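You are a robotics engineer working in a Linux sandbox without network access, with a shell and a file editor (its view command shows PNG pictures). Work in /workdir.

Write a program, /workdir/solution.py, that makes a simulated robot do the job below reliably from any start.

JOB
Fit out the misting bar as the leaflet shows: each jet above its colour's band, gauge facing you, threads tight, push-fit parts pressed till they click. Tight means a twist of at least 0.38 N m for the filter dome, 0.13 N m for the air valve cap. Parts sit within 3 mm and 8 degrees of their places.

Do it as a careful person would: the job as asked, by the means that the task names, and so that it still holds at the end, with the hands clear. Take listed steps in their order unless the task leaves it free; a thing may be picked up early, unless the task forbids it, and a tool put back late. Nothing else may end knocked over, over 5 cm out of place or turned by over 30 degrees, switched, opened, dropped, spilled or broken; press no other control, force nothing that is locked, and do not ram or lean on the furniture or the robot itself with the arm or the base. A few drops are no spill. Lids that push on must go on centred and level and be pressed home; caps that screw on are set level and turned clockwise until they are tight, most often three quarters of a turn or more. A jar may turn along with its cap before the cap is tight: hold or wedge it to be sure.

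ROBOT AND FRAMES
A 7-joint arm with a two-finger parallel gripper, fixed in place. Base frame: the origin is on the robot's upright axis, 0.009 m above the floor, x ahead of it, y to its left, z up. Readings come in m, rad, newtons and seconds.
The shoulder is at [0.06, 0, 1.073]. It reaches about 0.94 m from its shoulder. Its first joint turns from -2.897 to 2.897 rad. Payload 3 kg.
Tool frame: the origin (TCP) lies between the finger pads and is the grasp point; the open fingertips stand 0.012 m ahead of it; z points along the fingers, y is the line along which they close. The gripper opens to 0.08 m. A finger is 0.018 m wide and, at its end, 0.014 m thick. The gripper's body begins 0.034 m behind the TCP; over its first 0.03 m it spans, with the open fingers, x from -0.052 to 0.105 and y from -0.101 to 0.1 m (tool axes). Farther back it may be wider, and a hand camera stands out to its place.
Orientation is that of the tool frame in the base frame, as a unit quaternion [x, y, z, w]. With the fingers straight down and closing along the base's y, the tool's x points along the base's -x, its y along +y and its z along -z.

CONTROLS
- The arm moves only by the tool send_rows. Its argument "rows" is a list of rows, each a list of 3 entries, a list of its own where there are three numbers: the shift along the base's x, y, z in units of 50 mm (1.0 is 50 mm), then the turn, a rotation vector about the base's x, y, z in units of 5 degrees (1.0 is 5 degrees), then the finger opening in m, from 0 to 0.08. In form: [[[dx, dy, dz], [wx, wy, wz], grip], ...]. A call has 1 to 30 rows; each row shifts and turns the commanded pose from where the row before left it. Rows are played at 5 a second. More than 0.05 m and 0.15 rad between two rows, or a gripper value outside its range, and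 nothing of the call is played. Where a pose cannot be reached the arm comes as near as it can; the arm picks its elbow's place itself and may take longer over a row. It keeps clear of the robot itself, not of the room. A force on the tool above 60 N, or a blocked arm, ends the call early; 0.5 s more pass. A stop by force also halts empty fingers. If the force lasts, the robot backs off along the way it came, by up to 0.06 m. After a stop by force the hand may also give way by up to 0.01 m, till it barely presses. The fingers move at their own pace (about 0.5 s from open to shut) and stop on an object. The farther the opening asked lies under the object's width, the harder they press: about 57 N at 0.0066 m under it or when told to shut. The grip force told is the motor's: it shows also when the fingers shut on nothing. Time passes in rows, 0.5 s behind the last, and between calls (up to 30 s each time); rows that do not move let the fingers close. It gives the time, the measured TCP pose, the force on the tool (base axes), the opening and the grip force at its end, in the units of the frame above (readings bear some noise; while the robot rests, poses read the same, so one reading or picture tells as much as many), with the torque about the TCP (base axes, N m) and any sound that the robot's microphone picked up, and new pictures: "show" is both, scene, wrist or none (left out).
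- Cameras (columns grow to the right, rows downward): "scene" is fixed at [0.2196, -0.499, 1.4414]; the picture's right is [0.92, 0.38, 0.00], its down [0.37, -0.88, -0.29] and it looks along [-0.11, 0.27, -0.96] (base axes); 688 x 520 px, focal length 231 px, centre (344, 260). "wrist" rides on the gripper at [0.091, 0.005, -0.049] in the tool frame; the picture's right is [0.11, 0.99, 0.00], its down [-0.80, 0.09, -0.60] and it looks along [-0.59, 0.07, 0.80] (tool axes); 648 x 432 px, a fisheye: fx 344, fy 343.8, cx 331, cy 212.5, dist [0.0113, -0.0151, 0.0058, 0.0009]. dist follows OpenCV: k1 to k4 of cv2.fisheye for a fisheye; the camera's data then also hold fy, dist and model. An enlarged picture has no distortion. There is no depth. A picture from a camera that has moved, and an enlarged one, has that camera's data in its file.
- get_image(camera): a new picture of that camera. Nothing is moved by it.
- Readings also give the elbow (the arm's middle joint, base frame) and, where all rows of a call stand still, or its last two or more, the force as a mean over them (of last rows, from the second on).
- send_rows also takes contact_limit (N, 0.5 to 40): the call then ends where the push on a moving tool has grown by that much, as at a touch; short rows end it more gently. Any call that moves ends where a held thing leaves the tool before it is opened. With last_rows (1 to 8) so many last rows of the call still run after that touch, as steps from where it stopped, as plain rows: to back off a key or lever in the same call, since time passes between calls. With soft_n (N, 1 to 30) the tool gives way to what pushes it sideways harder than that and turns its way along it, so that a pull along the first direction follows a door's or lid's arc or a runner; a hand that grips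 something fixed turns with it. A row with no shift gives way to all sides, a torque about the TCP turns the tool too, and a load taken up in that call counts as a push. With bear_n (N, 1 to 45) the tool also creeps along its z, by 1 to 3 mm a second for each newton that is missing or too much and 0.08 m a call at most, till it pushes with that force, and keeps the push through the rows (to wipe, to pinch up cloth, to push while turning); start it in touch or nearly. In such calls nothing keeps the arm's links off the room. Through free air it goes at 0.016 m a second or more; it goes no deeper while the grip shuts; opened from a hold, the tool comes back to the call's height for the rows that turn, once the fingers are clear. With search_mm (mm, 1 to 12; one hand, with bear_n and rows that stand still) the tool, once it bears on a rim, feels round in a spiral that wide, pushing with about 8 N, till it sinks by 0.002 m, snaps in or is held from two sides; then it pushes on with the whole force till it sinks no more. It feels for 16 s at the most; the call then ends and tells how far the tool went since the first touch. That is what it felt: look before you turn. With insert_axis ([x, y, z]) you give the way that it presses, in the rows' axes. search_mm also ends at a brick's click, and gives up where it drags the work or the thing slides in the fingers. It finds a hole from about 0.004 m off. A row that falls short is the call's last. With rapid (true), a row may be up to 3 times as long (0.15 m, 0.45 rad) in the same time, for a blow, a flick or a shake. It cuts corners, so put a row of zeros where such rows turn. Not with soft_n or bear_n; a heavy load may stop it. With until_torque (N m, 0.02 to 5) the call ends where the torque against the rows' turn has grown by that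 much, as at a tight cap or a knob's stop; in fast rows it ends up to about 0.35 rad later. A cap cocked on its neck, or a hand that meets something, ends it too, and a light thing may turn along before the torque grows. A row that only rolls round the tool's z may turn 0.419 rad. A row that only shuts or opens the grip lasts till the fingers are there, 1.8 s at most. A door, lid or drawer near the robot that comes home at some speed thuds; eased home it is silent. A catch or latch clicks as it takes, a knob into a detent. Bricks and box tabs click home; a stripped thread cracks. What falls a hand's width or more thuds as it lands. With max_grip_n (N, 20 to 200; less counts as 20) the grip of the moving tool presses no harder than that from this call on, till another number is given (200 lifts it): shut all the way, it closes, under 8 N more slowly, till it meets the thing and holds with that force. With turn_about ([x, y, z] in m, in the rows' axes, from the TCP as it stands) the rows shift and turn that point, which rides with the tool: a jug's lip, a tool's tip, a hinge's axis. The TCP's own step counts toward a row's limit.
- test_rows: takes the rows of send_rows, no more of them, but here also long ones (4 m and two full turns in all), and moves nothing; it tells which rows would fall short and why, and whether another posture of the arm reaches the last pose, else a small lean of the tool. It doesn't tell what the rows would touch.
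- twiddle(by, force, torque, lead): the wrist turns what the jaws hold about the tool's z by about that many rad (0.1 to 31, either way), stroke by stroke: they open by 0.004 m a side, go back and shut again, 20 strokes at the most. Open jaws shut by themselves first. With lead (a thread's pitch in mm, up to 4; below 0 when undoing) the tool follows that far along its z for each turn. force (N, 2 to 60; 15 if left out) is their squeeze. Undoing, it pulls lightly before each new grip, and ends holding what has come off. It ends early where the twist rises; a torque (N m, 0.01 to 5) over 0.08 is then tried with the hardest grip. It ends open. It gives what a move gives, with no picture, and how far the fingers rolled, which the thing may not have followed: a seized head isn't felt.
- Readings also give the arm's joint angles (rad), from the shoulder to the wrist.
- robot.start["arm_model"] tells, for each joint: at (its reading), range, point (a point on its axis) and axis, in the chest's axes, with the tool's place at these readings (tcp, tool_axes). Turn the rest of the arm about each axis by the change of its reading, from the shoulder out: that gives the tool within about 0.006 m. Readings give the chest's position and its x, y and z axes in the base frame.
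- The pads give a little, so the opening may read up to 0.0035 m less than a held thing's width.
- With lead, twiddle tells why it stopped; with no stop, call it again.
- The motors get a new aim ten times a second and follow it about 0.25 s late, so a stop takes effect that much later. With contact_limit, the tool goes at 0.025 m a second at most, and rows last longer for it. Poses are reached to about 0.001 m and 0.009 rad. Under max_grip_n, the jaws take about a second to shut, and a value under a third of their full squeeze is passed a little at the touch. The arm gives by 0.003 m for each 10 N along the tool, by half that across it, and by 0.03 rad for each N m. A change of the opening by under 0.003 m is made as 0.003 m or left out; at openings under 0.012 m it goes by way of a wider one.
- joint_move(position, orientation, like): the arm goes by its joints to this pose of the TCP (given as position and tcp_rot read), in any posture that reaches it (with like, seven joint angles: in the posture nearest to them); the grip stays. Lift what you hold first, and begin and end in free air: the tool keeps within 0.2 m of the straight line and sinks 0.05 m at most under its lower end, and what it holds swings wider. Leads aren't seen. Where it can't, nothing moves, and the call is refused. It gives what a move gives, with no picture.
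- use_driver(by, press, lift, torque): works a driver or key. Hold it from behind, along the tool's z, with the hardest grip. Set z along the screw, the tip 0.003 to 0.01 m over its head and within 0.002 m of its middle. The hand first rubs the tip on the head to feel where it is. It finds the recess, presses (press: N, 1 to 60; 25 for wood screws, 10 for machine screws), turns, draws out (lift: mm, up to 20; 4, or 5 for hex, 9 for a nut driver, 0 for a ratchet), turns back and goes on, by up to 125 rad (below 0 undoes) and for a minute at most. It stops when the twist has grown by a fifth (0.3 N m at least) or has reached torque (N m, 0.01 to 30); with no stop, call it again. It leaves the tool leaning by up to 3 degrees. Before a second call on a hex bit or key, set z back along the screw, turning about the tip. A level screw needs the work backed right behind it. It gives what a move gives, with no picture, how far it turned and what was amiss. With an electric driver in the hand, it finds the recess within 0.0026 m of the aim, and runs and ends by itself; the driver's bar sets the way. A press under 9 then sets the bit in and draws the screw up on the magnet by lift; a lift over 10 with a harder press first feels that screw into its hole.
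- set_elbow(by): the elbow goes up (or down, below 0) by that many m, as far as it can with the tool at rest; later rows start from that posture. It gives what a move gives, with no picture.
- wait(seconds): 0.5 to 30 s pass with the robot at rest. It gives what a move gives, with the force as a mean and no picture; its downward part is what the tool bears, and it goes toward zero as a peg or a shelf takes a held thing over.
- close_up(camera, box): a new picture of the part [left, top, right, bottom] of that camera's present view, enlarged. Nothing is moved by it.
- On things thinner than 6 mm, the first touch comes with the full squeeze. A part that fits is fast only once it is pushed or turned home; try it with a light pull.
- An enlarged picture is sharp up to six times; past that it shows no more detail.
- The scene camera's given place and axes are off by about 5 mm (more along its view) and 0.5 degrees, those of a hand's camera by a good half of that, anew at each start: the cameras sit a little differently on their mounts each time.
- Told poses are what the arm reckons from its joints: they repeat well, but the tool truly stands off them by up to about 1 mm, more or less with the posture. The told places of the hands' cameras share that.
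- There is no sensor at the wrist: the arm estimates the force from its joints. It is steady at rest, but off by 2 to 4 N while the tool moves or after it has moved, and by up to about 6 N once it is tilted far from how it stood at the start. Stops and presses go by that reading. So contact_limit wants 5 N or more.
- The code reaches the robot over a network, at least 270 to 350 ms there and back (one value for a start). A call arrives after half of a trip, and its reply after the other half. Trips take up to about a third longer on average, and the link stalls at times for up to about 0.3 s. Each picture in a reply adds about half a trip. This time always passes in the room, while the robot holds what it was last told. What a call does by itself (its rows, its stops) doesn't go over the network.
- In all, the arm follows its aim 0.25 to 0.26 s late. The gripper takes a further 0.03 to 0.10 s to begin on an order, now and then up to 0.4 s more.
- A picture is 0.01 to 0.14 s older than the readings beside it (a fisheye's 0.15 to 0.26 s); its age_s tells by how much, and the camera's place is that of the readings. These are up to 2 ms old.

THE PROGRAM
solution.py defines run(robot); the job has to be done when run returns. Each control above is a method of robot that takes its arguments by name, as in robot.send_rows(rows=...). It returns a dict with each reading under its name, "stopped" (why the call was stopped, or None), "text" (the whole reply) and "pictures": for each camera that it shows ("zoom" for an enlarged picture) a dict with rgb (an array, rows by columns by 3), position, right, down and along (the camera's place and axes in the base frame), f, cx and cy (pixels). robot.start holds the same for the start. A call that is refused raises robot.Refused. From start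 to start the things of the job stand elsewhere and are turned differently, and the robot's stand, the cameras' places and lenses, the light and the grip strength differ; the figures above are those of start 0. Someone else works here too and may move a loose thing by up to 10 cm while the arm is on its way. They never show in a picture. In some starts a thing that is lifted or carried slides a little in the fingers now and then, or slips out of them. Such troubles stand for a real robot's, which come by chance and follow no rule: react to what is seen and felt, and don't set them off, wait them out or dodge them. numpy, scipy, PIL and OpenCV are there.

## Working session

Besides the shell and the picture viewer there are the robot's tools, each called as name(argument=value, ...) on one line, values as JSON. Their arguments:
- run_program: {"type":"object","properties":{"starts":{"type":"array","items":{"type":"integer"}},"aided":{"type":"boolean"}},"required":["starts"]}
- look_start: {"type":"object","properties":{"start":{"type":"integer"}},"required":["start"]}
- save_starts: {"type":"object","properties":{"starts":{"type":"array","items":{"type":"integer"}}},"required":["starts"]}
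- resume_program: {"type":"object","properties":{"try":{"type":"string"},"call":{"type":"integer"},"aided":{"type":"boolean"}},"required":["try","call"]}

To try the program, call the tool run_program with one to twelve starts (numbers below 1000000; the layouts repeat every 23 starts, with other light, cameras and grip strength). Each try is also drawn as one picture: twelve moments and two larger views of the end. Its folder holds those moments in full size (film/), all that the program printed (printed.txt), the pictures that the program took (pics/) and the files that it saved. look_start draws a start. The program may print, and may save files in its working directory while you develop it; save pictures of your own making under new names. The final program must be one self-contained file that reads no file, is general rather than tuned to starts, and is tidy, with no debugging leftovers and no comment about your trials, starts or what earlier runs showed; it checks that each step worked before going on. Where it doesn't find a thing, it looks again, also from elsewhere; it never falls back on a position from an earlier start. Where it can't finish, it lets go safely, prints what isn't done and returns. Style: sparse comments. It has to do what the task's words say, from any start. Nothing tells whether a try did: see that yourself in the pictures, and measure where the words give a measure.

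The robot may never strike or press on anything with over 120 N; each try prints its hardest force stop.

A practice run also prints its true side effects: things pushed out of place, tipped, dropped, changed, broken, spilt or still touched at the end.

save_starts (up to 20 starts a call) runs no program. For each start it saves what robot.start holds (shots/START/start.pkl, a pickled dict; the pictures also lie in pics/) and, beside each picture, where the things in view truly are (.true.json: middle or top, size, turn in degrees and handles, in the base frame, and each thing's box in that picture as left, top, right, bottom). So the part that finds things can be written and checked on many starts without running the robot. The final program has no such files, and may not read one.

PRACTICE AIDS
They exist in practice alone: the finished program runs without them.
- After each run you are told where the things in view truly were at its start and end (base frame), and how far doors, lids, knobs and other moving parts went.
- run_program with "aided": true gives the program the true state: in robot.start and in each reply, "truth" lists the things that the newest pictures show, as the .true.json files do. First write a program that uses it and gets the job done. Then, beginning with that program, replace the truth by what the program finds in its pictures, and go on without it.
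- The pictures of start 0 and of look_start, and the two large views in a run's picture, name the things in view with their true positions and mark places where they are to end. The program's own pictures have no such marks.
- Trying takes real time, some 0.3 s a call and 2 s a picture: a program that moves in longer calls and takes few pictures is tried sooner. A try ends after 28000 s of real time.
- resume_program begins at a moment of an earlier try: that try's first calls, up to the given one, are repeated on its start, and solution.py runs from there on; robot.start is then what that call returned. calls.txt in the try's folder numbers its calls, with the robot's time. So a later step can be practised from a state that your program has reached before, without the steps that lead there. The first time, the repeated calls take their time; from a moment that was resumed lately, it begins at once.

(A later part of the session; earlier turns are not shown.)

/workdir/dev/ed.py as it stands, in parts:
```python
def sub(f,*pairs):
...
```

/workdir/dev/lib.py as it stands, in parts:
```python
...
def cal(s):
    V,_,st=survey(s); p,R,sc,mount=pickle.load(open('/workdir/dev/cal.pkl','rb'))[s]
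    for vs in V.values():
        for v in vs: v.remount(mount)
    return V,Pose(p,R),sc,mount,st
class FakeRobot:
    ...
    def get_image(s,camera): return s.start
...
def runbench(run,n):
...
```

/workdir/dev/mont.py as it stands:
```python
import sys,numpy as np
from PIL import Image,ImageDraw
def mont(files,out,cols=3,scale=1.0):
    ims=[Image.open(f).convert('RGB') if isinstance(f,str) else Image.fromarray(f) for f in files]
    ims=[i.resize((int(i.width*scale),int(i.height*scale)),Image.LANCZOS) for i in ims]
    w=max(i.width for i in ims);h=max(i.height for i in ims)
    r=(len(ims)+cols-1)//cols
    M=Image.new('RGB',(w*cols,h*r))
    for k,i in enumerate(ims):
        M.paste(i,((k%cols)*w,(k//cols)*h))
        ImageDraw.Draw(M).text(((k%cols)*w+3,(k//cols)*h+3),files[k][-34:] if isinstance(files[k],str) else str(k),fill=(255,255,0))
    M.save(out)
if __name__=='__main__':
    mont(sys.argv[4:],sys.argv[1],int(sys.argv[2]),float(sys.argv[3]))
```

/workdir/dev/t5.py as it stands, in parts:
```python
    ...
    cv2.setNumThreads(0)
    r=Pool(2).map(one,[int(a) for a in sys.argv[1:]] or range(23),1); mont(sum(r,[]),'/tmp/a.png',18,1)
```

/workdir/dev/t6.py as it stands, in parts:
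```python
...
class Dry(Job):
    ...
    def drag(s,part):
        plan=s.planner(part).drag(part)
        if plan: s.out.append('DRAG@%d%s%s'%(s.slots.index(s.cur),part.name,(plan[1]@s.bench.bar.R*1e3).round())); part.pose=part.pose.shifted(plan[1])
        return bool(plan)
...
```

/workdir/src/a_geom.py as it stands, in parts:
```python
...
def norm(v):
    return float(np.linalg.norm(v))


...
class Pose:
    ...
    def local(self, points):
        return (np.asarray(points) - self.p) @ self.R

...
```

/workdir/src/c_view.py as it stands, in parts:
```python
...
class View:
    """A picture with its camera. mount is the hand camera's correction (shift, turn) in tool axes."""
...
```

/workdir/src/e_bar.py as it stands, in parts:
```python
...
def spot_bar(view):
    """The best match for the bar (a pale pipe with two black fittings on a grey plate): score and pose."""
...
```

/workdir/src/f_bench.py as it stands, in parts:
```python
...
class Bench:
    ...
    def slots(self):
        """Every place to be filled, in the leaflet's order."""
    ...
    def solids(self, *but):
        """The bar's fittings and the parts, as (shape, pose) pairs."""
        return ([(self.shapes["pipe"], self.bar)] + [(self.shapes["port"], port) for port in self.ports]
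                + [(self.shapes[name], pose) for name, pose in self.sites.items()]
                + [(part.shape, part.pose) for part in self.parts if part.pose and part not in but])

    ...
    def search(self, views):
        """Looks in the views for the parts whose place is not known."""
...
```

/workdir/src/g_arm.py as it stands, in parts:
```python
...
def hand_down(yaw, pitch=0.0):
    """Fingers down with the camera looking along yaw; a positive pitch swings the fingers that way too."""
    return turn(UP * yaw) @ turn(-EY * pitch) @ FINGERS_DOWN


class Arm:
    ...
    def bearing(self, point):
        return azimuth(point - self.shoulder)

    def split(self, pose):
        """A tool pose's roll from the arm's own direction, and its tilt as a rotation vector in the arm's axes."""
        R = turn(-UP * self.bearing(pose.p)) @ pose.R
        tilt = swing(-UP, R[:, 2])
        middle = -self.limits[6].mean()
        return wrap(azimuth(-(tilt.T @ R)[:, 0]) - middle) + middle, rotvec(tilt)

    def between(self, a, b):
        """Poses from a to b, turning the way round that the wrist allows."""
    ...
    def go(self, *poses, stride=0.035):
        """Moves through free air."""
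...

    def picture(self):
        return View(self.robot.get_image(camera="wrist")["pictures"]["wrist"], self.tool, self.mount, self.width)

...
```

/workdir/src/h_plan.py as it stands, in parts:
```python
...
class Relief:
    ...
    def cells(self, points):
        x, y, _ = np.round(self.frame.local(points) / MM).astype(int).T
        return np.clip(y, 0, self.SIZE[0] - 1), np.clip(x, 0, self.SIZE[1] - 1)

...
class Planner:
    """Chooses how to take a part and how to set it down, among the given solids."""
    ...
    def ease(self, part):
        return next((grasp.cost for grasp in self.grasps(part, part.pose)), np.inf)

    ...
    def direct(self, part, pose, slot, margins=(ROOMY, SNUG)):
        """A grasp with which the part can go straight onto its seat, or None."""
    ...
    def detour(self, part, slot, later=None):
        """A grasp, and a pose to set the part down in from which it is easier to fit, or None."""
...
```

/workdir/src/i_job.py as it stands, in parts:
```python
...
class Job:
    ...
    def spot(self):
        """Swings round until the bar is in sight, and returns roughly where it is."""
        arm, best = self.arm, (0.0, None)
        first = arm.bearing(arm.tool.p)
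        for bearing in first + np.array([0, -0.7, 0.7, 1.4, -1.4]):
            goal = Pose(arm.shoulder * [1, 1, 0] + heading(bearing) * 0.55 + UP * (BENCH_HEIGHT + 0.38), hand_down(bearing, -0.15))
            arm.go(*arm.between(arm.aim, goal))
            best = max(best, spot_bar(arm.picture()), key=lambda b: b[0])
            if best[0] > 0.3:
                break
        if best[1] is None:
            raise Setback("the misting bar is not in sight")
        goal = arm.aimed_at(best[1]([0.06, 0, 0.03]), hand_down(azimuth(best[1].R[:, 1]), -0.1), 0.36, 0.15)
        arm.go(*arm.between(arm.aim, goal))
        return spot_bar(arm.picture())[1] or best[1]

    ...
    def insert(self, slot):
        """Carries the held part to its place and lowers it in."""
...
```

```bash
cd /workdir && cat src/f_bench.py
```

```text
# ---------------------------------------------------------------- what is on the bench

HUES = {"blue": (222, 25), "green": (138, 25), "orange": (21, 12), "red": (-1, 18), "yellow": (46, 9)}
STOCK = [("float", "yellow"), ("ring", "red"), ("cartridge", "yellow"), ("cap", "red"), ("dome", "black"),
         ("gauge", "grey")] + [("riser", "black"), ("spreader", "grey")] * 4 + [("jet", c) for c in COLOURS]
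FIXED_PLACES = (("float", "valve"), ("ring", "head"), ("cartridge", "head"), ("cap", "valve"), ("dome", "head"),
                ("gauge", "gauge port"))
LYING_PITCH = {"spreader": 0.19, "dome": -0.02}
WORK_AREA = np.array([[-0.56, -0.36], [0.66, 0.26]])
LEAFLET_LEAN = np.radians(31)


def hsv(rgb):
    return cv2.cvtColor(np.float32(rgb).reshape(1, -1, 3), cv2.COLOR_RGB2HSV)[0].T.reshape((3,) + np.shape(rgb)[:-1])


def ramp(x, zero, one):
    return np.clip((x - zero) / (one - zero), 0, 1)


def warmth(rgb):
    return (rgb[..., 0] - rgb[..., 2]) / (rgb[..., 0] + rgb[..., 2] + 0.05)


class Part:
    def __init__(self, kind, colour, shape):
        self.kind, self.colour, self.shape = kind, colour, shape
        self.name = f"{colour} jet" if kind == "jet" else kind
        self.pose = self.hue = self.last = self.safe_at = None
        self.fitted = self.handled = self.cornered = False
        self.setbacks = self.efforts = 0
        self.shunned = []


class Slot:
    """The place of one part: in or on the mouth of its host, a (shape, pose) pair."""

    def __init__(self, kind, host, mm, name=None):
        self.kind, self.host, self.name = kind, host, name or kind
        self.depth = HANDLING[kind].depth * mm
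        self.mouth = host[1](UP * host[0].height)
        self.seat = Pose(self.mouth - UP * self.depth, host[1].R)

    def rise(self, pose):
        """How far a part at that pose stands above the seat; endless if it is not in the mouth."""
        off = pose.p - self.seat.p
        return off[2] if norm(off[:2]) < 3 * MM and off[2] < self.depth and pose.axis[2] > 0.99 else np.inf


class Bench:
    """The bar, the parts and the things round them, as far as they have been seen."""

    def __init__(self, bar, scale, views):
        self.bar, self.mm, self.shapes = bar, MM * scale, make_shapes(scale)
        self.level = bar.p[2]
        self.parts = [Part(kind, colour, self.shapes[kind]) for kind, colour in STOCK]
        self.ports = [Pose(bar(np.array([x, 0, PORT_TOP]) * self.mm), bar.R) for x in PORT_X]
        self.sites = {name: Pose(bar(np.array([x, 0, top]) * self.mm), bar.R) for name, (x, top) in FIXTURES.items()}
        self.rack = self.board = self.leaflet = self.wood = None
        self.front, self.refuted = WORK_AREA[0, 1], []
        rim = np.array([heading(a) for a in np.arange(12) * np.pi / 6]) * 7 * self.mm
        self.white = self.colour_at([(view, port.p + rim) for view in views for port in self.ports])
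        self.bands = self.read_bands(views)

    def slots(self):
        """Every place to be filled, in the leaflet's order."""
        def stacked(kind, below, names):
            return [Slot(kind, (self.shapes[s.kind], s.seat), self.mm, name) for s, name in zip(below, names)]

        fixed = [Slot(kind, (self.shapes[site], self.sites[site]), self.mm) for kind, site in FIXED_PLACES]
        risers = [Slot("riser", (self.shapes["port"], port), self.mm) for port in self.ports]
        jets = stacked("jet", risers, [f"{band} jet" for band in self.bands])
        return fixed + risers + jets + stacked("spreader", jets, [None] * 4)

    @staticmethod
    def colour_at(spots):
        seen = [sample(view.smooth(0.8), view.project(points))[view.inside(view.project(points), 2)
                                                               & ~behind_hand(view, points)] for view, points in spots]
        return np.median(np.concatenate(seen), 0)

    def read_bands(self, views):
        """The band colour of each port; the light shifts all four hues alike."""
        hues = []
        for port in self.ports:
            spots = [(view, np.array([port.p + (heading(azimuth(view.cam.p - port.p) + a) * 10.8 - UP * 7) * self.mm
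                                      for a in np.linspace(-0.7, 0.7, 7)])) for view in views]
            hues.append(hsv(self.colour_at(spots) / self.white)[0])

        def mismatch(order):
            off = wrap(np.radians(np.array(hues) - [HUES[colour][0] for colour in order]))
            return off.var() + 0.1 * off.mean() ** 2

        return min(permutations(COLOURS), key=mismatch)

    def tint(self, colour):
        """A function that tells, from 0 to 1, how much pixels have that colour."""
        def share(rgb):
            rgb = rgb / self.white
            hue, saturation, value = hsv(rgb)
            if colour in HUES:
                middle, width = HUES[colour]
                pale = 0.28 if middle > 90 else np.clip(hsv(self.wood)[1] + 0.04, 0.42, 0.54)
                off = np.abs((hue - middle + 180) % 360 - 180)
                return ramp(off, width + 3, width - 2) * ramp(saturation, pale, pale + 0.13)
            if colour == "black":
                return ramp((rgb[..., 0] - rgb[..., 2]) / (self.wood[0] - self.wood[2]), 0.5, 0.2) * ramp(value, 0.72, 0.5)
            return ramp(warmth(rgb) / warmth(self.wood), 0.7, 0.1) * ramp(value, 0.35, 0.55)

        return share

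    def slabs(self):
        """The flat things on the bench, each as a frame and two corners in it."""
        known = [(self.bar, PLATE), (self.rack, RACK), (self.board, BOARD)] + [(self.bar, clamp) for clamp in CLAMPS]
        return [(frame, corners * self.mm) for frame, corners in known if frame]

    def support(self, point):
        tops = [high[2] for frame, (low, high) in self.slabs()
                if np.all(((frame.local(point) > low) & (frame.local(point) < high))[:2])]
        return self.level + max(tops, default=0)

    def solids(self, *but):
        """The bar's fittings and the parts, as (shape, pose) pairs."""
        return ([(self.shapes["pipe"], self.bar)] + [(self.shapes["port"], port) for port in self.ports]
                + [(self.shapes[name], pose) for name, pose in self.sites.items()]
                + [(part.shape, part.pose) for part in self.parts if part.pose and part not in but])

    def around(self, part, point):
        return [(shape, pose) for shape, pose in self.solids(part) if norm(pose(shape.middle) - point) < shape.reach + 0.1]

    def holder(self, part, pose):
        """What hides some of a part that stands in the rack or on the peg."""
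        foot = HOLDER_LEVEL.get(part.kind, np.inf) * self.mm + self.level
        if pose.axis[2] < 0.9 or abs(pose.p[2] - foot) > 7 * MM:
            return []
        if part.kind == "ring":
            return [(self.shapes["peg"], Pose([*pose.p[:2], foot]))]
        return [(self.shapes["holder"], Pose([*pose.p[:2], self.level]))]

    def likeness(self, view, part, pose, others, by_colour=True):
        """How well the picture bears out that the part is at that pose, from 0 to 1, and how much of it shows."""
        slack = ROUGHNESS.get(part.kind, 0.35 * MM)
        match = Match(view, part.shape, pose, max(MM, 1.5 * slack), others)
        if match.share < 0.3 or match.outline.sum() < 8:
            return 0.0, 0.0
        inside = sample(view.smooth(0.8), match.uv - max(1.2 * MM / match.pixel, 2) * match.n)
        edges = match.support(slack).mean()
        colour = self.tint(part.colour)(inside).mean() / (0.45 if part.kind in ("float", "ring", "cap", "jet") else 0.2)
        stem = match.P[:, 2] < 21 * self.mm
        if part.kind == "gauge" and stem.sum() > 15:  # its mirror sides make weak edges, so the brass stem counts too
            hue, saturation, _ = hsv(inside[stem] / self.white)
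            edges *= 0.7 + 0.55 * ramp(np.mean((np.abs(hue - 44) < 14) & (saturation > hsv(self.wood)[1] + 0.1)), 0.1, 0.4)
        return edges * (min(1, colour) if by_colour else 1), match.share

    def stances(self, part):
        """The ways in which a part can rest: its rotation, and how high its foot is if it is in its holder."""
        upright = [turn(UP * a) for a in np.arange(12) * np.pi / 12] if part.kind == "gauge" else [np.eye(3)]
        ways = [(R, None) for R in upright if part.kind not in ("riser", "jet")]
        if part.kind in HOLDER_LEVEL:
            ways.append((np.eye(3), HOLDER_LEVEL[part.kind] * self.mm))
        if part.kind in ("cap", "dome", "spreader"):
            ways.append((turn(EX * np.pi), None))
        if part.kind == "ring" and part.handled:  # it may hang askew on its peg or on the bar
            askew = [turn(heading(k * np.pi / 6) * tilt) for k in range(12) for tilt in (0.2, 0.42, 0.65)]
            ways += [(R, foot and foot * self.mm) for R in askew for foot in (None, 29, 46, 66)]
        if part.kind != "ring":
            lying = turn(EY * (np.pi / 2 - LYING_PITCH.get(part.kind, 0))) @ turn(UP * np.pi / 2)
            count = {"riser": 72, "gauge": 72, "dome": 48, "spreader": 16, "cap": 16}.get(part.kind, 24)
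            ways += [(turn(UP * a) @ lying, None) for a in np.arange(count) * 2 * np.pi / count]
        return ways

    def resting(self, view, uv, shape, R, foot):
        middle = R @ shape.middle
        if foot is None:
            height = middle[2] - (shape.points @ R[2]).min()
            height += self.support(view.at_height(uv, self.level + height + 4 * MM))
        else:
            height = self.level + foot + middle[2]
        return Pose(view.at_height(uv, height) - middle, R)

    def recognise(self, view, part, uv, radius):
        """The likeliest pose of the part within radius of that pixel, with its likeness."""
        shape = part.shape
        point = view.at_height(uv, self.level + shape.reach)
        others = [(s, p) for s, p in self.solids(part)
                  if norm(p(s.middle) - point) < s.reach + shape.reach + radius + 0.06]
        hunt = Hunt(view, shape, point, radius, None if part.colour == "grey" else self.tint(part.colour))
        tries = [(*hunt.best(self.resting(view, uv, shape, *way)), way) for way in self.stances(part)]
        tries.sort(key=lambda t: -t[0])
        best, spread = (0.0, None), np.array([3 * MM, 3 * MM, 1.5 * MM, 0.06, 0.06, 0.15])
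        for score, spot, way in tries[:4] + [t for t in tries[4:] if t[2][0][2, 2] > 0.99][:2]:
            if score < max(0.14, 0.65 * tries[0][0]):
                continue
            start = self.resting(view, spot, shape, *way)
            round_it = others + self.holder(part, start)
            askew = part.kind == "ring" and start.axis[2] < 0.99
            pose = fit([view], shape, start, spread * (1 + 2 * askew), round_it, COARSE)
            likeness, share = self.likeness(view, part, pose, round_it)
            likeness *= min(1, 0.7 + share ** 2) * (1 - 0.08 * askew - 0.25 * (part.kind == "gauge" and start.axis[2] > 0.9))
            if likeness > best[0] and abs((pose(shape.middle) - start(shape.middle))[2]) < 0.012:
                best = (likeness, pose)
        return best

    def confirm(self, view, part, pose):
        """The part's pose in a close view, given where it should be, or None."""
        middle = pose(part.shape.middle)
        others = self.around(part, middle) + self.holder(part, pose)
        starts = [pose]
        if part.kind == "jet" and pose.axis[2] < 0.7:
            starts.append(pose.turned(turn(UP * np.pi), pose(UP * 16 * self.mm)))
        fits = [fit([view], part.shape, start, [3 * MM, 3 * MM, MM, 0.05, 0.05, 0.15], others, COARSE) for start in starts]
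        if part.kind == "gauge" and abs(pose.R[2, 1]) > 0.9:  # its mirror rim hardly shows, so try it dead flat too
            R = swing(fits[0].R[:, 1], UP * np.sign(pose.R[2, 1])) @ fits[0].R
            flat = self.resting(view, view.project(fits[0](part.shape.middle)), part.shape, R, None)
            fits.append(fit([view], part.shape, flat, [2 * MM, 2 * MM, 0.1 * MM, 1e-4, 1e-4, 0.1], others, COARSE))
        best = max([(self.likeness(view, part, found, others, part.kind != "spreader")[0], found) for found in fits],
                   key=lambda b: b[0])
        if best[0] < 0.8:
            best = max(best, self.recognise(view, part, view.project(middle), 0.016), key=lambda b: b[0])
        self.score = best
        if best[0] < 0.52:
            return None
        flipped = part.kind == "gauge" and best[1].R[:, 1] @ pose.R[:, 1] < 0
        return best[1] * Pose(R=turn(UP * np.pi * flipped))

    def in_mouth(self, view, part, seat):
        """The part's pose if it stands on or straight above the seat, or None."""
        others = self.around(part, seat.p)
        axes = turn(UP * azimuth(seat.p - view.cam.p))
        fits = [fit([view], part.shape, seat.shifted(UP * rise * MM), [1e-6, 1.5 * MM, 2 * MM, 0.02, 0.01, 0.1], others, FINE, axes)
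                for rise in (0, 2.5, 5, 7.5, 10)]
        best = max([(self.likeness(view, part, found, others)[0], found) for found in fits], key=lambda b: b[0])
        self.score = best
        return best[1] if best[0] > (0.8 if part.kind == "ring" else 0.6) else None

    def in_fingers(self, view, part, pose, by_colour):
        """The pose of a held part that may have slid or swung from where it was gripped, or None."""
        tool, others, best = view.tool, self.around(part, pose.p), (0.5, None)
        loose = 0.08 if part.kind in ("gauge", "spreader", "ring") else 0.02
        for tip, drop in product((0, 0.25, -0.25, 0.6, -0.6), (0, 5 * MM, -5 * MM, 10 * MM)):
            start = pose.turned(turn(tool.R[:, 1] * tip), tool(UP * PAD_NOTCH[2])).shifted(-UP * drop)
            for reaches, play in ((FINE, 0.002), (COARSE, 0.1)):
                found = fit([view], part.shape, start, [2 * MM, 0.5 * MM, 2 * MM, loose, play, loose], others, reaches, tool.R)
                score = self.likeness(view, part, found, others, by_colour)[0] - 0.3 * angle(found.axis, pose.axis)
                best = max(best, (score, found), key=lambda b: b[0])
            if best[0] > 0.8:
                break
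        return best[1]

    def borne_out(self, views, part, pose):
        """The part's mean likeness in those of the views that show its place, or 1 if none does."""
        others = self.solids(part) + self.holder(part, pose)
        scores = [self.likeness(view, part, fit([view], part.shape, pose, [1.5 * MM] * 3 + [0.04] * 3, others,
                                                (3.5 * MM,) + FINE), others)
                  for view in views if view.inside(view.project(pose(part.shape.middle)), 35)]
        likeness, share = np.array(scores + [(1, 0.01)]).T
        return np.average(likeness, weights=share ** 2)

    def blobs(self, view, part):
        """Patches of the part's colour and size that no known thing accounts for: (strength, pixel)."""
        step = 3
        uv = np.stack(np.meshgrid(*[np.arange(1, n, step) for n in view.size]), -1)
        rgb = sample(view.smooth(1.5), uv)
        colour = self.tint(part.colour)(rgb).astype(np.float32)
        if part.colour == "grey":
            colour *= np.minimum(rgb.mean(2) / np.median(rgb), 1.5)
        points = view.at_height(uv, self.level + part.shape.reach)
        on_bar = self.bar.local(points)[..., :2]
        free = np.all((on_bar > (WORK_AREA[0, 0], self.front - 0.012)) & (on_bar < WORK_AREA[1]), -1)
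        free[free] = ~behind_hand(view, points[free])
        free = free.astype(np.uint8)
        clouds = [pose(shape.points[::5]) for shape, pose in self.solids() if shape is not self.shapes["peg"]]
        for cloud in clouds + [self.leaflet_face(0.03)]:
            cloud = cloud[unit(cloud - view.cam.p) @ view.cam.axis > 0.3]
            if len(cloud) > 2:
                cv2.fillConvexPoly(free, cv2.convexHull(np.int32(view.project(cloud) / step)), 0)
        free = cv2.erode(free, None)
        size = 0.7 * part.shape.radius / view.pixel(points[len(points) // 2, points.shape[1] // 2]) / step
        colour *= free if part.colour != "grey" else 1
        contrast = cv2.GaussianBlur(colour, (0, 0), size) - cv2.GaussianBlur(colour, (0, 0), 2.5 * size)
        contrast = contrast * (free | (part.kind == "ring")) / {"ring": 0.25, "cartridge": 0.5}.get(part.kind, 1)
        found = []
        while len(found) < 10:
            _, strength, _, spot = cv2.minMaxLoc(contrast)
            if strength < 0.07:
                break
            found.append((strength, uv[spot[::-1]]))
            cv2.circle(contrast, spot, int(2.5 * size) + 2, 0, -1)
        if part.kind == "spreader":  # grey on grey makes no patch
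            plate = view.project(self.bar([np.array([x, y, 20]) * self.mm for x in range(-195, 315, 36) for y in (-32, 32)]))
            found += [(0.1, spot) for spot in plate[view.inside(plate, 60)]]
        if part.kind == "riser":  # they stand in a row
            row = [p.pose(p.shape.middle) for p in self.parts if p.kind == "riser" and p.pose and not p.fitted]
            beside = [view.project(a + unit(b - a) * side * self.mm) for a, b in zip(row, row[1:] + row[:1]) for side in (-60, 60)]
            found += [(0.24, spot) for spot in beside if view.inside(spot, 40)]
        return found

    def search(self, views):
        """Looks in the views for the parts whose place is not known."""
        for weakest, enough in ((0.25, 0.72), (0.07, 0.6)):
            tried = {}
            for part in sorted(self.parts, key=lambda p: SEARCH_ORDER.index(p.kind)):
                if part.pose:
                    continue
                if part.name not in tried:
                    blobs = [(strength * view.centrality(uv), view, uv)
                             for view in views for strength, uv in self.blobs(view, part) if strength > weakest]
                    tried[part.name] = iter(sorted(blobs, key=lambda b: -b[0])[:120 if part.kind == "spreader" else 25])
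                for _, view, uv in tried[part.name]:
                    if any(other.pose and other.name == part.name and view.covers(other, uv) for other in self.parts):
                        continue
                    likeness, pose = self.recognise(view, part, uv, max(part.shape.reach, 0.02))
                    needed = enough + 0.12 * (part.kind == "spreader")
                    plain = likeness > 0.75 and part.colour != "grey"
                    if (likeness > needed and not self.taken(part, pose)
                            and (bo := self.borne_out([] if plain else [v for v in views if v is not view], part, pose)) > needed - 0.1):
                        part.pose, part.seen = pose, (likeness, view, bo)
                        if part.kind == "gauge":
                            self.find_dial(views, part)
                        break
        self.tell_red_from_orange(views)

    def review(self, views):
        """Forgets the places of loose parts that are no longer there, and looks for all that are missing."""
        for part in self.parts:
            if part.pose and not part.fitted and self.borne_out(views, part, part.pose) < 0.35:
                part.last, part.pose = part.pose.p, None
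        self.search(views)

    def tell_red_from_orange(self, views):
        jets = [part for part in self.parts if part.name in ("orange jet", "red jet")]
        for jet in jets:
            if jet.pose and jet.hue is None:
                body = jet.pose(jet.shape.points[::7] * [0.6, 0.6, 0.2] + UP * 13 * self.mm)
                jet.hue = wrap(np.radians(hsv(self.colour_at([(view, body) for view in views]) / self.white)[0]))
        orange, red = jets
        if orange.pose and red.pose and orange.hue < red.hue:
            orange.pose, orange.hue, red.pose, red.hue = red.pose, red.hue, orange.pose, orange.hue

    def taken(self, part, pose):
        """Whether something else is already there, or close looks have shown that the part isn't."""
        points, middle = pose(part.shape.points[::3]), pose(part.shape.middle)
        if sum(kind == part.kind and norm(place - middle) < 8 * MM for kind, place in self.refuted) > 1:
            return True
        for shape, other in self.solids(part):
            if norm(other(shape.middle) - middle) < shape.reach + part.shape.reach:
                inside = (shape.crossings(other.local(points), np.ones(3)) > 0).sum(1) % 2
                if inside.mean() > (0.08 if part.kind == "spreader" else 0.3):
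                    return True
        return any(other.pose and other is not part and not other.fitted
                   and norm(other.pose(other.shape.middle) - middle) < 0.012 for other in self.parts)

    def find_dial(self, views, gauge):
        """Turns the gauge's frame so that the face with the marks on it looks along -y."""
        centre = GAUGE_CENTRE * self.mm
        sights = [(unit(gauge.pose.local(view.cam.p) - centre)[1], view) for view in views
                  if view.inside(view.project(gauge.pose(centre)), 30)]
        side, view = max(sights, key=lambda s: abs(s[0]), default=(0, None))
        if abs(side) < 0.3:
            return
        x, z = np.meshgrid(*[np.arange(-17, 17, 0.5)] * 2)
        face = gauge.pose(centre + np.stack([x, 0 * x + 11 * np.sign(side), z], -1) * self.mm)
        grey = cv2.GaussianBlur(sample(view.smooth(0.8), view.project(face)).mean(2), (0, 0), 0.8)
        marks = 1 - grey / (cv2.morphologyEx(grey, cv2.MORPH_CLOSE, np.ones((11, 11))) + 1e-6)
        self.marks = (side, np.percentile(marks[np.hypot(x, z) < 14], 90))
        if (self.marks[1] > 0.07) == (side > 0):
            gauge.pose = gauge.pose * Pose(R=turn(UP * np.pi))

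    def leaflet_face(self, step):
        if self.leaflet is None:
            return np.zeros((0, 3))
        frame, width = self.leaflet
        x, z = np.meshgrid(np.linspace(0, width, int(width / step) + 2), np.arange(0, 0.38, step))
        return frame(np.stack([x, z * np.tan(LEAFLET_LEAN), z], -1).reshape(-1, 3))

    def map_top(self, views):
        """Finds the colour of the bench top, its front edge and the foot of the leaflet."""
        cell, low, high = 4 * MM, np.array([-0.45, -0.45]), (0.55, 0.32)
        plans = [plan_view(view, self.bar, low, high, cell) for view in views]
        x, y = np.meshgrid(np.arange(low[0], high[0], cell), np.arange(low[1], high[1], cell))
        self.wood = np.median(np.concatenate([rgb[seen & (np.abs(y + 0.08) < 0.15)] for rgb, seen in plans]), 0) / self.white
        seen = np.any([seen for _, seen in plans], 0)
        wood = np.any([seen & (warmth(rgb / self.white) > 0.55 * warmth(self.wood)) for rgb, seen in plans], 0)
        self.front = y[np.argmax(wood.sum(1) > 0.6 * seen.sum(1) + 10), 0]
        paper = np.float32(np.where(wood, -1, seen & (y > PLATE[1, 1] * self.mm + 0.008)))
        best, middle = 0.7, tuple((np.array([0.06, 0.13]) - low) / cell)
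        for yaw in np.arange(-30, 31):
            warp = cv2.getRotationMatrix2D(middle, float(yaw), 1)
            level = cv2.warpAffine(paper, warp, paper.shape[::-1])
            band = cv2.blur(level, (91, 5))
            _, score, _, (u, v) = cv2.minMaxLoc(band[6:] - band[:-6])
            if score > best:
                gaps = np.flatnonzero(np.r_[True, level[v + 4:v + 10, 1:-1].mean(0) < -0.3, True])
                left, right = min(gaps[gaps <= u].max(), u - 45), max(gaps[gaps >= u].min(), u + 45)
                corner = cv2.invertAffineTransform(warp) @ [left, v + 3, 1] * cell + low
                best = score
                self.leaflet = (self.bar * Pose([*corner, 0], turn(UP * np.radians(yaw))), (right - left) * cell)

    def map_holders(self, views):
        """Places the rack by the risers that stand in it, and the ring's board by the hole beside the ring."""
        def standing(kind):
            return [p.pose.p for p in self.parts if p.kind == kind and p.pose and self.holder(p, p.pose)]

        feet = sorted(standing("riser"), key=lambda p: p @ self.bar.R[:, 0])
        if len(feet) == 4:
            self.rack = Pose([*np.mean(feet, 0)[:2], self.level], turn(UP * azimuth(feet[-1] - feet[0])))
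        for foot in standing("ring"):
            def darkness(yaw):
                hole = Pose([*foot[:2], self.level], turn(UP * yaw))(BOARD_HOLE * self.mm)
                rim = np.array([heading(a) for a in np.arange(8) * np.pi / 4]) * self.mm
                spots = [[(view, hole + r * rim) for view in views] for r in (2.5, 12)]
                return np.nan_to_num(self.colour_at(spots[0]).mean() / self.colour_at(spots[1]).mean(), nan=1)

            yaws = np.radians(np.arange(0, 360, 1.5))
            dark = np.array([darkness(yaw) for yaw in yaws])
            yaw = yaws[np.argmin(sum(np.roll(dark, k) for k in range(-2, 3)))]
            self.board = Pose([*foot[:2], self.level], turn(UP * yaw))
            self.sites["peg"] = Pose(self.board(UP * HOLDER_LEVEL["ring"] * self.mm))
```

```bash
cd /workdir && python - <<'E'
import sys
sys.path.insert(0,'/workdir/dev'); from ed import sub
sub('i_job.py',(('''        """Swings round until the bar is in sight''','''        if best[1] is None:'''),
'''        """Brings the hand over the bar, and returns roughly where that is."""
        arm = self.arm
        best = max(spot_bar(arm.overview()), spot_bar(arm.picture()), key=lambda b: b[0])
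        for roll in (0.8, -0.8):
            if best[0] < 0.22:
                arm.go(*arm.between(arm.aim, Pose(arm.aim.p, hand_down(arm.bearing(arm.aim.p) + roll))))
                best = max(best, spot_bar(arm.picture()), key=lambda b: b[0])
'''))
sub('g_arm.py',('''    def picture(self):''','''    def overview(self):
        return View(self.robot.get_image(camera="scene")["pictures"]["scene"])

    def picture(self):'''))
E
sed -n 64,84p src/i_job.py; cat dev/ed.py; cat dev/lib.py
```

```text
    # ---- finding things

    def spot(self):
        """Brings the hand over the bar, and returns roughly where that is."""
        arm = self.arm
        best = max(spot_bar(arm.overview()), spot_bar(arm.picture()), key=lambda b: b[0])
        for roll in (0.8, -0.8):
            if best[0] < 0.22:
                arm.go(*arm.between(arm.aim, Pose(arm.aim.p, hand_down(arm.bearing(arm.aim.p) + roll))))
                best = max(best, spot_bar(arm.picture()), key=lambda b: b[0])
        if best[1] is None:
            raise Setback("the misting bar is not in sight")
        goal = arm.aimed_at(best[1]([0.06, 0, 0.03]), hand_down(azimuth(best[1].R[:, 1]), -0.1), 0.36, 0.15)
        arm.go(*arm.between(arm.aim, goal))
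        return spot_bar(arm.picture())[1] or best[1]

    def find_bar(self):
        """Measures the bar from several sides, which also tells how the camera sits on the hand."""
        arm = self.arm
        arm.grip(0)
        notch = arm.close_up(arm.tool(UP * 3 * MM), 0.018)
def sub(f,*pairs):
    f='/workdir/'+(f if '/' in f else 'src/'+f); s=open(f).read()
    for a,b in pairs:
        if isinstance(a,tuple):
            i=s.index(a[0]); j=s.index(a[1],i) if a[1] else len(s); s=s[:i]+b+s[j:]
        else:
            assert a in s,a; s=s.replace(a,b)
    open(f,'w').write(s)
import pickle,sys,glob,json,time
exec(''.join(open(f).read() for f in sorted(glob.glob('/workdir/src/*.py'))))
from mont import mont
np.set_printoptions(precision=4,suppress=True,linewidth=200)
def draw(view,items,crop=None,others=()):
    im=np.clip(255*(view.rgb/255.)**0.8,0,255).astype(np.uint8).copy(); U=[]
    for sh,po in items:
        m=Match(view,sh,po,0.001,others)
        if not m.count: continue
        for (u,v),s in zip(m.uv,m.support()): cv2.circle(im,(int(u*16),int(v*16)),16,(0,255,0) if s>.5 else (255,0,255),-1,cv2.LINE_AA,4)
        U.append(m.uv)
    if crop and U:
        U=np.concatenate(U); c=(U.min(0)+U.max(0))/2; h=(U.max(0)-U.min(0)).max()/2*1.4+3
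        im=cv2.warpAffine(im,np.array([[1,0,h-c[0]],[0,1,h-c[1]]])*crop/2/h,(crop,crop),flags=cv2.INTER_AREA)
    elif crop: im=cv2.resize(im,(crop,crop))
    return im
def truth(s):
    th={}
    for k in range(s%23,32,23):
      for c in ('scene','wrist'):
        for t in json.load(open(f'/workdir/shots/{k}/pics/000_{c}.true.json'))['things']:
            if not any(n==t['name'] and (norm(np.array(c)-t['centre'])<.01 or 'mist' not in n) for n,c in th): th[(t['name'],tuple(t['centre']))]=t
    return list(th.values())
def undump(d):
    v=View.__new__(View); v.__dict__.update(d); v.cache={}
    for k in('told','cam','tool'): setattr(v,k,None if d[k] is None else Pose(*d[k]))
    return v
def survey(s):
    f=sorted(glob.glob(f'/workdir/runs/*_start{s}/survey.pkl'))[-1]
    D,b,st=pickle.load(open(f,'rb')); V={}
    for n,d in D: V.setdefault(n,[]).append(undump(d))
    return V,Pose(*b),st
def cal(s):
    V,_,st=survey(s); p,R,sc,mount=pickle.load(open('/workdir/dev/cal.pkl','rb'))[s]
    for vs in V.values():
        for v in vs: v.remount(mount)
    return V,Pose(p,R),sc,mount,st
class FakeRobot:
    def __init__(s,st): s.start=st
    def get_image(s,camera): return s.start
def bench(s):
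    V,bar,sc,m,st=cal(s); B=Bench(bar,sc,V['cal']); d=pickle.load(open(f'/workdir/dev/bench/bench{s}.pkl','rb')); P=lambda p:p and Pose(*p)
    for p,q in zip(B.parts,d['parts']): p.pose=P(q)
    B.rack,B.board,B.wood,B.front=P(d['rack']),P(d['board']),d['wood'],d['front']; B.leaflet=d['leaf'] and (P(d['leaf'][0]),d['leaf'][1])
    if d['peg']: B.sites['peg']=P(d['peg'])
    A=Arm(FakeRobot(st)); A.mount=m
    return B,A,V
def runview(run,n):
    v=undump(pickle.load(open(f'/workdir/runs/{run}/v{n:03d}.pkl','rb')))
    vs=sorted(int(f.split('/v')[-1][:-4]) for f in glob.glob(f'/workdir/runs/{run}/v*.pkl')); ps=sorted(glob.glob(f'/workdir/runs/{run}/pics/*_zoom.png'),key=lambda f:int(f.split('/')[-1].split('_')[0]))
    v.rgb=cv2.imread(ps[vs.index(n)])[...,::-1].copy(); return v
RESUMED={}
def runbench(run,n):
    d=pickle.load(open(f'/workdir/runs/{run}/s{n:03d}.pkl','rb')); P=lambda p:p and Pose(*p)
    ca,rb=Bench.__dict__['colour_at'],Bench.read_bands; Bench.colour_at=staticmethod(lambda s:d['white']); Bench.read_bands=lambda s,v:d['bands']
    B=Bench(P(d['bar']),d['sc'],[]); Bench.colour_at,Bench.read_bands=ca,rb
    for p,(q,f,h) in zip(B.parts,d['parts']): p.pose,p.fitted,p.hue=P(q),f,h
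    B.rack,B.board,B.wood,B.front=P(d['rack']),P(d['board']),d['wood'],d['front']; B.leaflet=d['leaf'] and (P(d['leaf'][0]),d['leaf'][1])
    if d['peg']: B.sites['peg']=P(d['peg'])
    A=Arm(FakeRobot(survey(int(run.split('start')[1])%23)[2])); A.mount=d['mount']
    return B,A
```

```bash
cd /workdir/dev && cat > t9.py <<'E'
from lib import *
import re
CASES=[(101,255),(95,340),(101,995),(103,746),(112,649),(92,1067),(103,210),(112,260),(101,1833),(112,1180),(103,1053),(92,413),(92,2035),(101,2605)]
def case(s,n,run='049'):
    run=f'{run}_start{s}'; B,A=runbench(run,n)
    line=[l for l in open(f'/workdir/runs/{run}/log.txt') if l.startswith('== #%d '%n)][-1]
    k=int(line.split()[3]); slot=B.slots()[k]
    xyz=np.array([float(x) for x in re.search(r'\[(.*)\]',line).group(1).split()])
    part=min((p for p in B.parts if p.name==slot.name and p.pose),key=lambda p:norm(B.bar.local(p.pose.p)*1e3-xyz))
    part.handled=True
    return B,A,part,slot,line.strip()
def one(c):
    B,A,part,slot,line=case(*c); t=time.time()
    P=Planner(A,B,B.solids(part)); e=P.ease(part)
    d=P.direct(part,part.pose,slot); de=P.detour(part,slot); dr=P.drag(part)
    part.cornered=True; e2=P.ease(part) if e==np.inf else 0
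    return '%s %s r%.2f| ease %.1f/%.1f direct %d detour %d drag %d %.0fs'%(c,line[3:],norm((part.pose.p-A.shoulder)[:2]),e,e2,bool(d),bool(de),bool(dr),time.time()-t)
if __name__=='__main__':
    from multiprocessing import Pool
    cv2.setNumThreads(0)
    for r in Pool(2).imap(one,CASES): print(r,flush=True)
E
python t9.py
```

```text
(101, 255) #255 slot 3 cap [ 29.4 -65.6  23. ] tilt 178.7 az 123 r0.64| ease 0.2/0.0 direct 0 detour 0 drag 1 1s
(95, 340) #340 slot 3 cap [ 109.8 -108.3   21.8] tilt 179.6 az 176 r0.61| ease 0.3/0.0 direct 0 detour 0 drag 1 1s
(101, 995) #995 slot 8 riser [107.1 -80.3   2.7] tilt 78.3 az 144 r0.62| ease inf/inf direct 0 detour 0 drag 0 2s
(103, 746) #746 slot 9 riser [ 220.3 -102.3    4.9] tilt 87.8 az 168 r0.66| ease inf/inf direct 0 detour 0 drag 0 4s
(112, 649) #649 slot 9 riser [131.2 -70.4   6.4] tilt 88.6 az 16 r0.64| ease inf/inf direct 0 detour 0 drag 0 3s
(92, 1067) #1067 slot 8 riser [ 59.5 -85.    6.9] tilt 88.8 az -168 r0.64| ease inf/inf direct 0 detour 0 drag 0 2s
(103, 210) #210 slot 0 float [216.7 -92.4   9.4] tilt 90.4 az 170 r0.67| ease inf/3.8 direct 0 detour 0 drag 1 10s
(112, 260) #260 slot 2 cartridge [229.4 -25.8  22.9] tilt 81.5 az -115 r0.70| ease inf/inf direct 0 detour 0 drag 0 4s
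(101, 1833) #1833 slot 13 red jet [189.4  10.6  17.7] tilt 91.4 az 34 r0.71| ease inf/inf direct 0 detour 0 drag 0 6s
(112, 1180) #1180 slot 13 red jet [254.7  46.4   7.5] tilt 89.8 az 49 r0.78| ease inf/inf direct 0 detour 0 drag 0 11s
(103, 1053) #1053 slot 13 red jet [244.5 133.1   7.7] tilt 89.8 az -107 r0.89| ease inf/inf direct 0 detour 0 drag 0 6s
(92, 413) #413 slot 4 dome [ -19.6 -120.1   27. ] tilt 91.0 az 150 r0.61| ease inf/2.6 direct 0 detour 0 drag 0 3s
(92, 2035) #2035 slot 16 spreader [-32.9 -58.1  18.6] tilt 176.9 az 106 r0.67| ease inf/inf direct 0 detour 0 drag 0 2s
(101, 2605) #2605 slot 17 spreader [ 221.5 -128.6   35.7] tilt 177.0 az 92 r0.57| ease inf/inf direct 0 detour 0 drag 0 16s
```

```bash
cd /workdir/dev && cat > t10.py <<'E'
from t9 import *
ims=[]
for c in CASES[2:]:
    B,A,part,slot,line=case(*c); P=Planner(A,B,B.solids(part)); H=P.relief.maps[0]
    im=cv2.applyColorMap(np.uint8(np.clip(np.sqrt(H/0.14),0,1)*255),cv2.COLORMAP_VIRIDIS)
    im[P.relief.cells(part.pose(part.shape.skin))]=(0,0,255)
    y,x=P.relief.cells(part.pose(part.shape.middle)[None]); y,x=int(y[0]),int(x[0])
    yy,xx=P.relief.cells(part.pose.p[None]); cv2.circle(im,(int(xx[0]),int(yy[0])),2,(255,255,255),-1)
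    im=im[y-130:y+130,x-150:x+150][::-1].copy(); cv2.putText(im,'%d s%d %s'%(*c,part.kind),(3,12),0,.45,(255,255,255)); ims.append(im)
cv2.imwrite('/tmp/a.png',np.vstack([np.hstack(ims[i:i+4]) for i in range(0,12,4)]))
E
python t10.py
```

```text
(no output)
```

View /tmp/a.png

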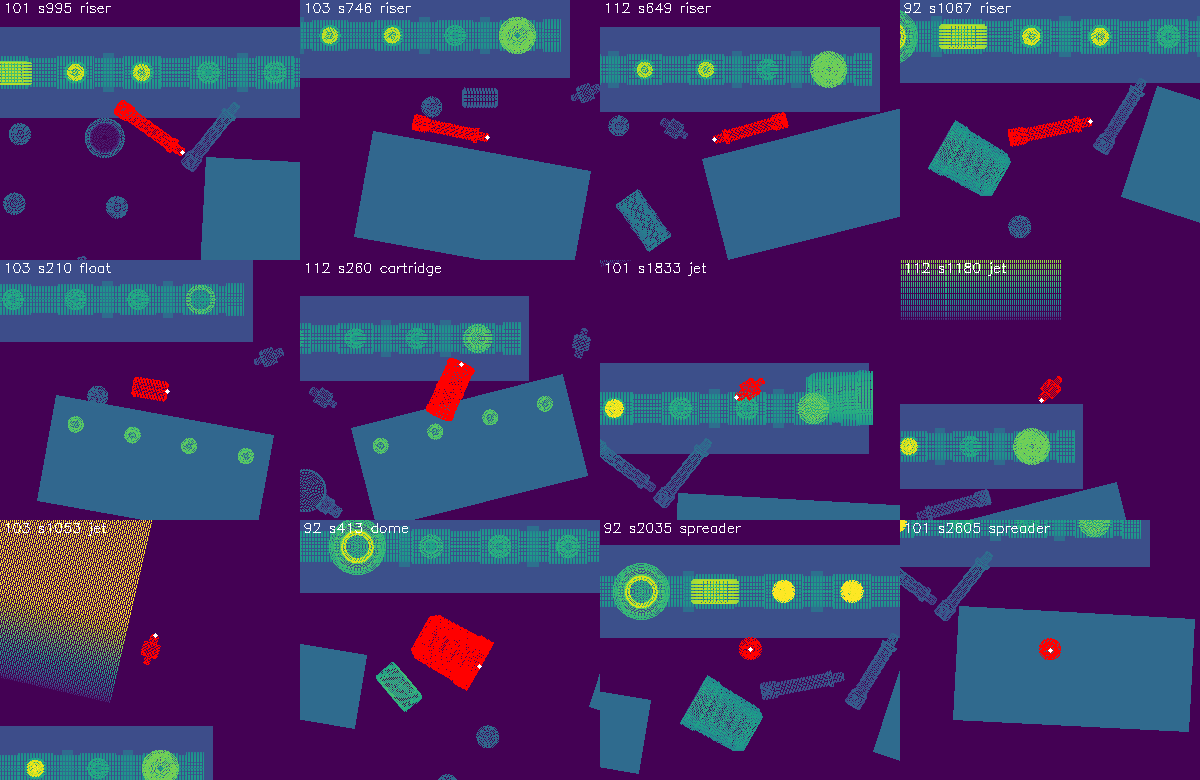

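```bash
cd /workdir && cat > dev/slips.py <<'E'
import glob,re,sys
for f in sorted(glob.glob('/workdir/runs/0*/log.txt')):
    run=f.split('/')[-2]
    if run[:3]=='049' or (sys.argv[1:] and run[:3] not in sys.argv[1:]): continue
    Ls=open(f).read().split('\n'); head=''; 
    for i,l in enumerate(Ls):
        if l.startswith('=='): head=l; h=i
        if ('slipped out' in l or 'askew in' in l or 'missed its' in l) and 'ring' not in l:
            ev=[re.sub(r' +',' ',x)[:110] for x in Ls[h:i] if 'left the tool' in x or 'thud' in x]
            nxt=next((x for x in Ls[i:] if x.startswith(' sight')),'')
            print(run,re.sub(r' +',' ',head)[3:50],'|',l[-28:-12],'|',ev[:1],'->',re.sub(r' +',' ',nxt)[:60])
E
python dev/slips.py
```

```text
030_start3  | er sits askew in | [] ->  sight#49 float 1.00 [ 537.8 -119.3 -0.4] tilt 0.1 az -8 mov
035_start15 #335 slot 10 blue jet [ 35. -65.3 6.2] tilt 85. | s slipped out of | [' #342 send 30 t838 [ -26.1 -147.5 122.5] F [-1. -1. -3.] w0.0 g25.6 stopped in row 30: the held thing left the'] ->  sight#350 blue jet 0.99 [ 81. -167. 8.5] tilt 89.6 az -73 m
038_start25 #473 slot 11 orange jet [ 74.2 -120.6 8.4] tilt | nge jet has miss | [] ->  sight#500 orange jet 0.99 [ 14.9 -99.6 7.5] tilt 90.2 az -4
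038_start25 #498 slot 11 orange jet [ 16.6 -98.2 8.5] tilt  | nge jet has miss | [] ->  sight#525 orange jet 0.99 [ 17.9 -97.7 8. ] tilt 90.2 az -3
038_start40 #52 slot 0 float [ 575.4 -112. -0.1] tilt 1.2 a | s slipped out of | [' #61 send 30 t155 [ 574.1 -112.4 133.3] F [ 0. 2. -1.] w6.8 g0.0 stopped in row 5: the held thing left the too'] ->  sight#69 float 1.00 [593.1 -99. 10.3] tilt 90.1 az 36 moved
038_start44 #226 slot 5 gauge [-61.3 -0.5 44.8] tilt 1.1 az | e gauge has miss | [] ->  sight#264 gauge 0.46 [-58.6 -0.6 44.9] tilt 3.0 az 58 moved
044_start67 #394 slot 11 orange jet [ 397.6 -133.5 8.1] til | s slipped out of | [' #401 send 30 t953 [ 398.9 -112.2 98.4] F [1. 0. 1.] w0.0 g42.0 stopped in row 4: the held thing left the tool'] ->  sight#409 orange jet 0.99 [357.4 -45.6 7.6] tilt 90.0 az 12
```

```bash
cd /workdir && cat > dev/moved.py <<'E'
import glob,re,sys
n=0
for f in sorted(glob.glob('/workdir/runs/0*/log.txt')):
    run=f.split('/')[-2]
    if run[:3] not in sys.argv[1:]: continue
    Ls=open(f).read().split('\n'); head=''; n+=1; last=None
    for i,l in enumerate(Ls):
        if l.startswith('=='): head=l; h=i
        if 'SETBACK' in l and 'not where' in l and Ls[i+1].startswith(' sight'):
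            nxt=next((x for x in Ls[i+2:] if x.startswith(' sight')),'')
            if l!=last: print(run,re.sub(r' +',' ',head)[3:48],'|',l[18:-30],'->',re.sub(r' +',' ',nxt)[:58])
            last=l
print(n)
E
python dev/moved.py 035 038 044
```

```text
035_start1 #371 slot 4 dome [ -60. -166. 0.] tilt 0.0 az | dom ->  sight#379 dome 0.35 [ 6.4 -318.3 25.7] tilt 91.5 az 176 m
035_start11 #92 slot 1 ring [-300. -141.3 23.9] tilt 0.6  | rin ->  sight#282 ring 0.63 [-322.8 -153. 41.1] tilt 9.0 az -167 
038_start25 #171 slot 5 gauge [-180.8 -152.1 8.7] tilt 90 | gaug ->  sight#181 gauge 0.98 [-274.6 -121.3 10.1] tilt 90.3 az 12
038_start31 #35 slot 0 float [378.6 -47.2 -0.2] tilt 0.6  | floa ->  sight#44 float 1.00 [ 392.2 -121.6 -0.2] tilt 0.2 az 22 m
038_start36  | blue je ->  sight#59 float 1.00 [ 511.1 -101. -0.3] tilt 0.3 az 28 mo
038_start40  | green je ->  sight#56 float 1.00 [ 574.6 -112.4 -0. ] tilt 0.4 az -134
038_start44 #134 slot 3 cap [ 406.3 -118.1 -1.6] tilt 1.8 | ca ->  sight#143 cap 0.99 [ 438.1 -177.1 0.3] tilt 0.4 az -149 m
038_start44 #262 slot 5 gauge [-61.6 -0. 44.5] tilt 0.7 a | gaug ->  sight#273 gauge 0.52 [-31.2 7.4 4.1] tilt 0.4 az 122 move
038_start45 #42 slot 0 float [ 336.5 -235.1 -0.7] tilt 0. | blue je ->  sight#70 ring 0.98 [-251.6 -209.1 26.4] tilt 0.4 az 122 m
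038_start45 #395 slot 13 red jet [346.2 -97.1 9.1] tilt 9 | red je ->  sight#405 red jet 0.96 [ 408.3 -105.8 8. ] tilt 90.0 az 9
044_start24 #33 slot 0 float [ 462.1 -155.2 -0. ] tilt 0. | floa ->  sight#42 float 1.00 [ 415.2 -127. -0.2] tilt 0.1 az -44 m
044_start34  | spreade ->  sight#45 spreader 0.00 [124.2 -36.4 6.8] tilt 0.3 az 154 
044_start42 #468 slot 17 spreader [194.3 -51.2 -0.2] tilt | spreade ->  sight#478 spreader 0.81 [193.9 -51.4 -0.5] tilt 0.3 az 10
044_start43 #255 slot 10 blue jet [345.2 -18.5 6.3] tilt  | blue je ->  sight#264 blue jet 0.96 [370.6 -77. 7.5] tilt 89.8 az 93 
044_start54 #284 slot 5 gauge [ 541.8 -301.9 -0.2] tilt 0 | gaug ->  sight#309 gauge 0.67 [ 544.2 -301.8 0.9] tilt 0.9 az -164
044_start59 #159 slot 4 dome [-162.9 -84.3 24.1] tilt 91. | dom ->  sight#169 dome 0.98 [-78. -59.5 25.2] tilt 91.0 az -144 m
044_start63 #159 slot 5 gauge [ 555. -300.9 0.3] tilt 8.9 | gaug ->  sight#186 gauge 0.00 [-281.4 120.3 11.6] tilt 90.0 az -43
32
```

```bash
cd /workdir && cat dev/t6.py; grep -a -v '^  #' runs/038_start36/log.txt | grep -a -i "blue jet" | cut -c1-150 | head -12; echo; grep -a -v '^  #' runs/044_start34/log.txt | head -8 | cut -c1-150; echo;  grep -a -v '^  #' runs/035_start15/log.txt | grep -a -B3 -m1 "no room" | cut -c1-150
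```

```text
from lib import *
class Dry(Job):
    def __init__(s,A,B): s.arm,s.bench,s.slots,s.out,s.held=A,B,B.slots(),[],None
    def take(s,part,choose):
        plan=choose(s.planner(part))
        if not plan: s.out.append('NONE:%s%s'%(part.name,(s.bench.bar.local(part.pose(part.shape.middle))*1e3).round())); raise Setback('')
        g,rest=plan; s.p=part
        if g.cost>2.2 or (rest and (g.cost>1 or s.cur.name!=part.name)): s.out.append('%s%s:%s%.1f%s'%('' if s.cur.name==part.name else '@%d'%s.slots.index(s.cur),part.kind[:3],'D' if rest else '',g.cost,'' if g.square else 'x'))
        return rest
    def inspect(s,*a): pass
    def set_down(s,rest): s.p.pose=rest
    def drag(s,part):
        plan=s.planner(part).drag(part)
        if plan: s.out.append('DRAG@%d%s%s'%(s.slots.index(s.cur),part.name,(plan[1]@s.bench.bar.R*1e3).round())); part.pose=part.pose.shifted(plan[1])
        return bool(plan)
    def attempt(s,f):
        try: f()
        except Setback: pass
    def advance(s,part,slot):
        if part.pose:
            if s.planner(part).ease(part)==np.inf:
                try: return s.make_room(part)
                except Setback: pass
            try: rest=s.take(part,lambda P:P.next_move(part,slot))
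            except Setback: rest=None
            if rest: return s.set_down(rest)
        part.pose,part.fitted=slot.seat,True
def one(s):
    B,A,V=bench(s); t=time.time(); J=Dry(A,B)
    for slot in J.slots: J.cur=slot; J.fill(slot)
    print(s,'%.0fs'%(time.time()-t),' '.join(J.out),flush=True)
if __name__=='__main__':
    from multiprocessing import Pool
    cv2.setNumThreads(0)
    Pool(2).map(one,[int(a) for a in sys.argv[1:]] or range(23),1)
 sight#47 blue jet 0.95 [111.7 -31.8  15.8] tilt 89.9 az 141 moved [ 1.4 -0.3  1.2]
SETBACK sight the blue jet is not where it was expected
 sight#54 blue jet 0.31 [ 95.5 -21.1  16. ] tilt 88.0 az -28 moved [-40.8  27.4   0.2]
== #285 slot 10 blue jet None
 sight#289 blue jet 0.94 [110.3 -28.4  14.3] tilt 90.3 az 148 moved [ 0.2 -0.6 -0.4]
SETBACK advance there is no room to grip the blue jet
== #292 slot 10 blue jet [110.3 -28.4  14.3] tilt 90.3 az 148
 sight#294 blue jet 0.94 [110.5 -28.2  14.4] tilt 90.3 az 148 moved [0.2 0.2 0.1]
SETBACK advance there is no room to grip the blue jet
== #297 slot 10 blue jet [110.5 -28.2  14.4] tilt 90.3 az 148
 sight#299 blue jet 0.95 [110.3 -28.1  14.4] tilt 90.2 az 148 moved [-0.2  0.1  0. ]
SETBACK advance there is no room to grip the blue jet

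 dial [0.98 0.  ]
SETBACK sight the spreader is not where it was expected
 sight#36 spreader 0.00 [124.  -36.3   6.4] tilt 0.7 az -91 moved [ 0.  -1.2 -0.5]
SETBACK sight the spreader is not where it was expected
 sight#45 spreader 0.00 [124.2 -36.4   6.8] tilt 0.3 az 154 moved [-0.4 -0.5 -0.6]
== #105 slot 0 float [  72.5 -104.    -0.3] tilt 1.2 az -43
 sight#107 float 1.00 [  71.8 -104.8   -0.3] tilt 0.2 az -85 moved [-0.7 -0.8  0. ]
 hold#113 float 1.00 d [ 0.4  -0.17  0.63] rot [-0.83 -0.    0.  ] grip [ 0.4  -0.17  2.41]
```

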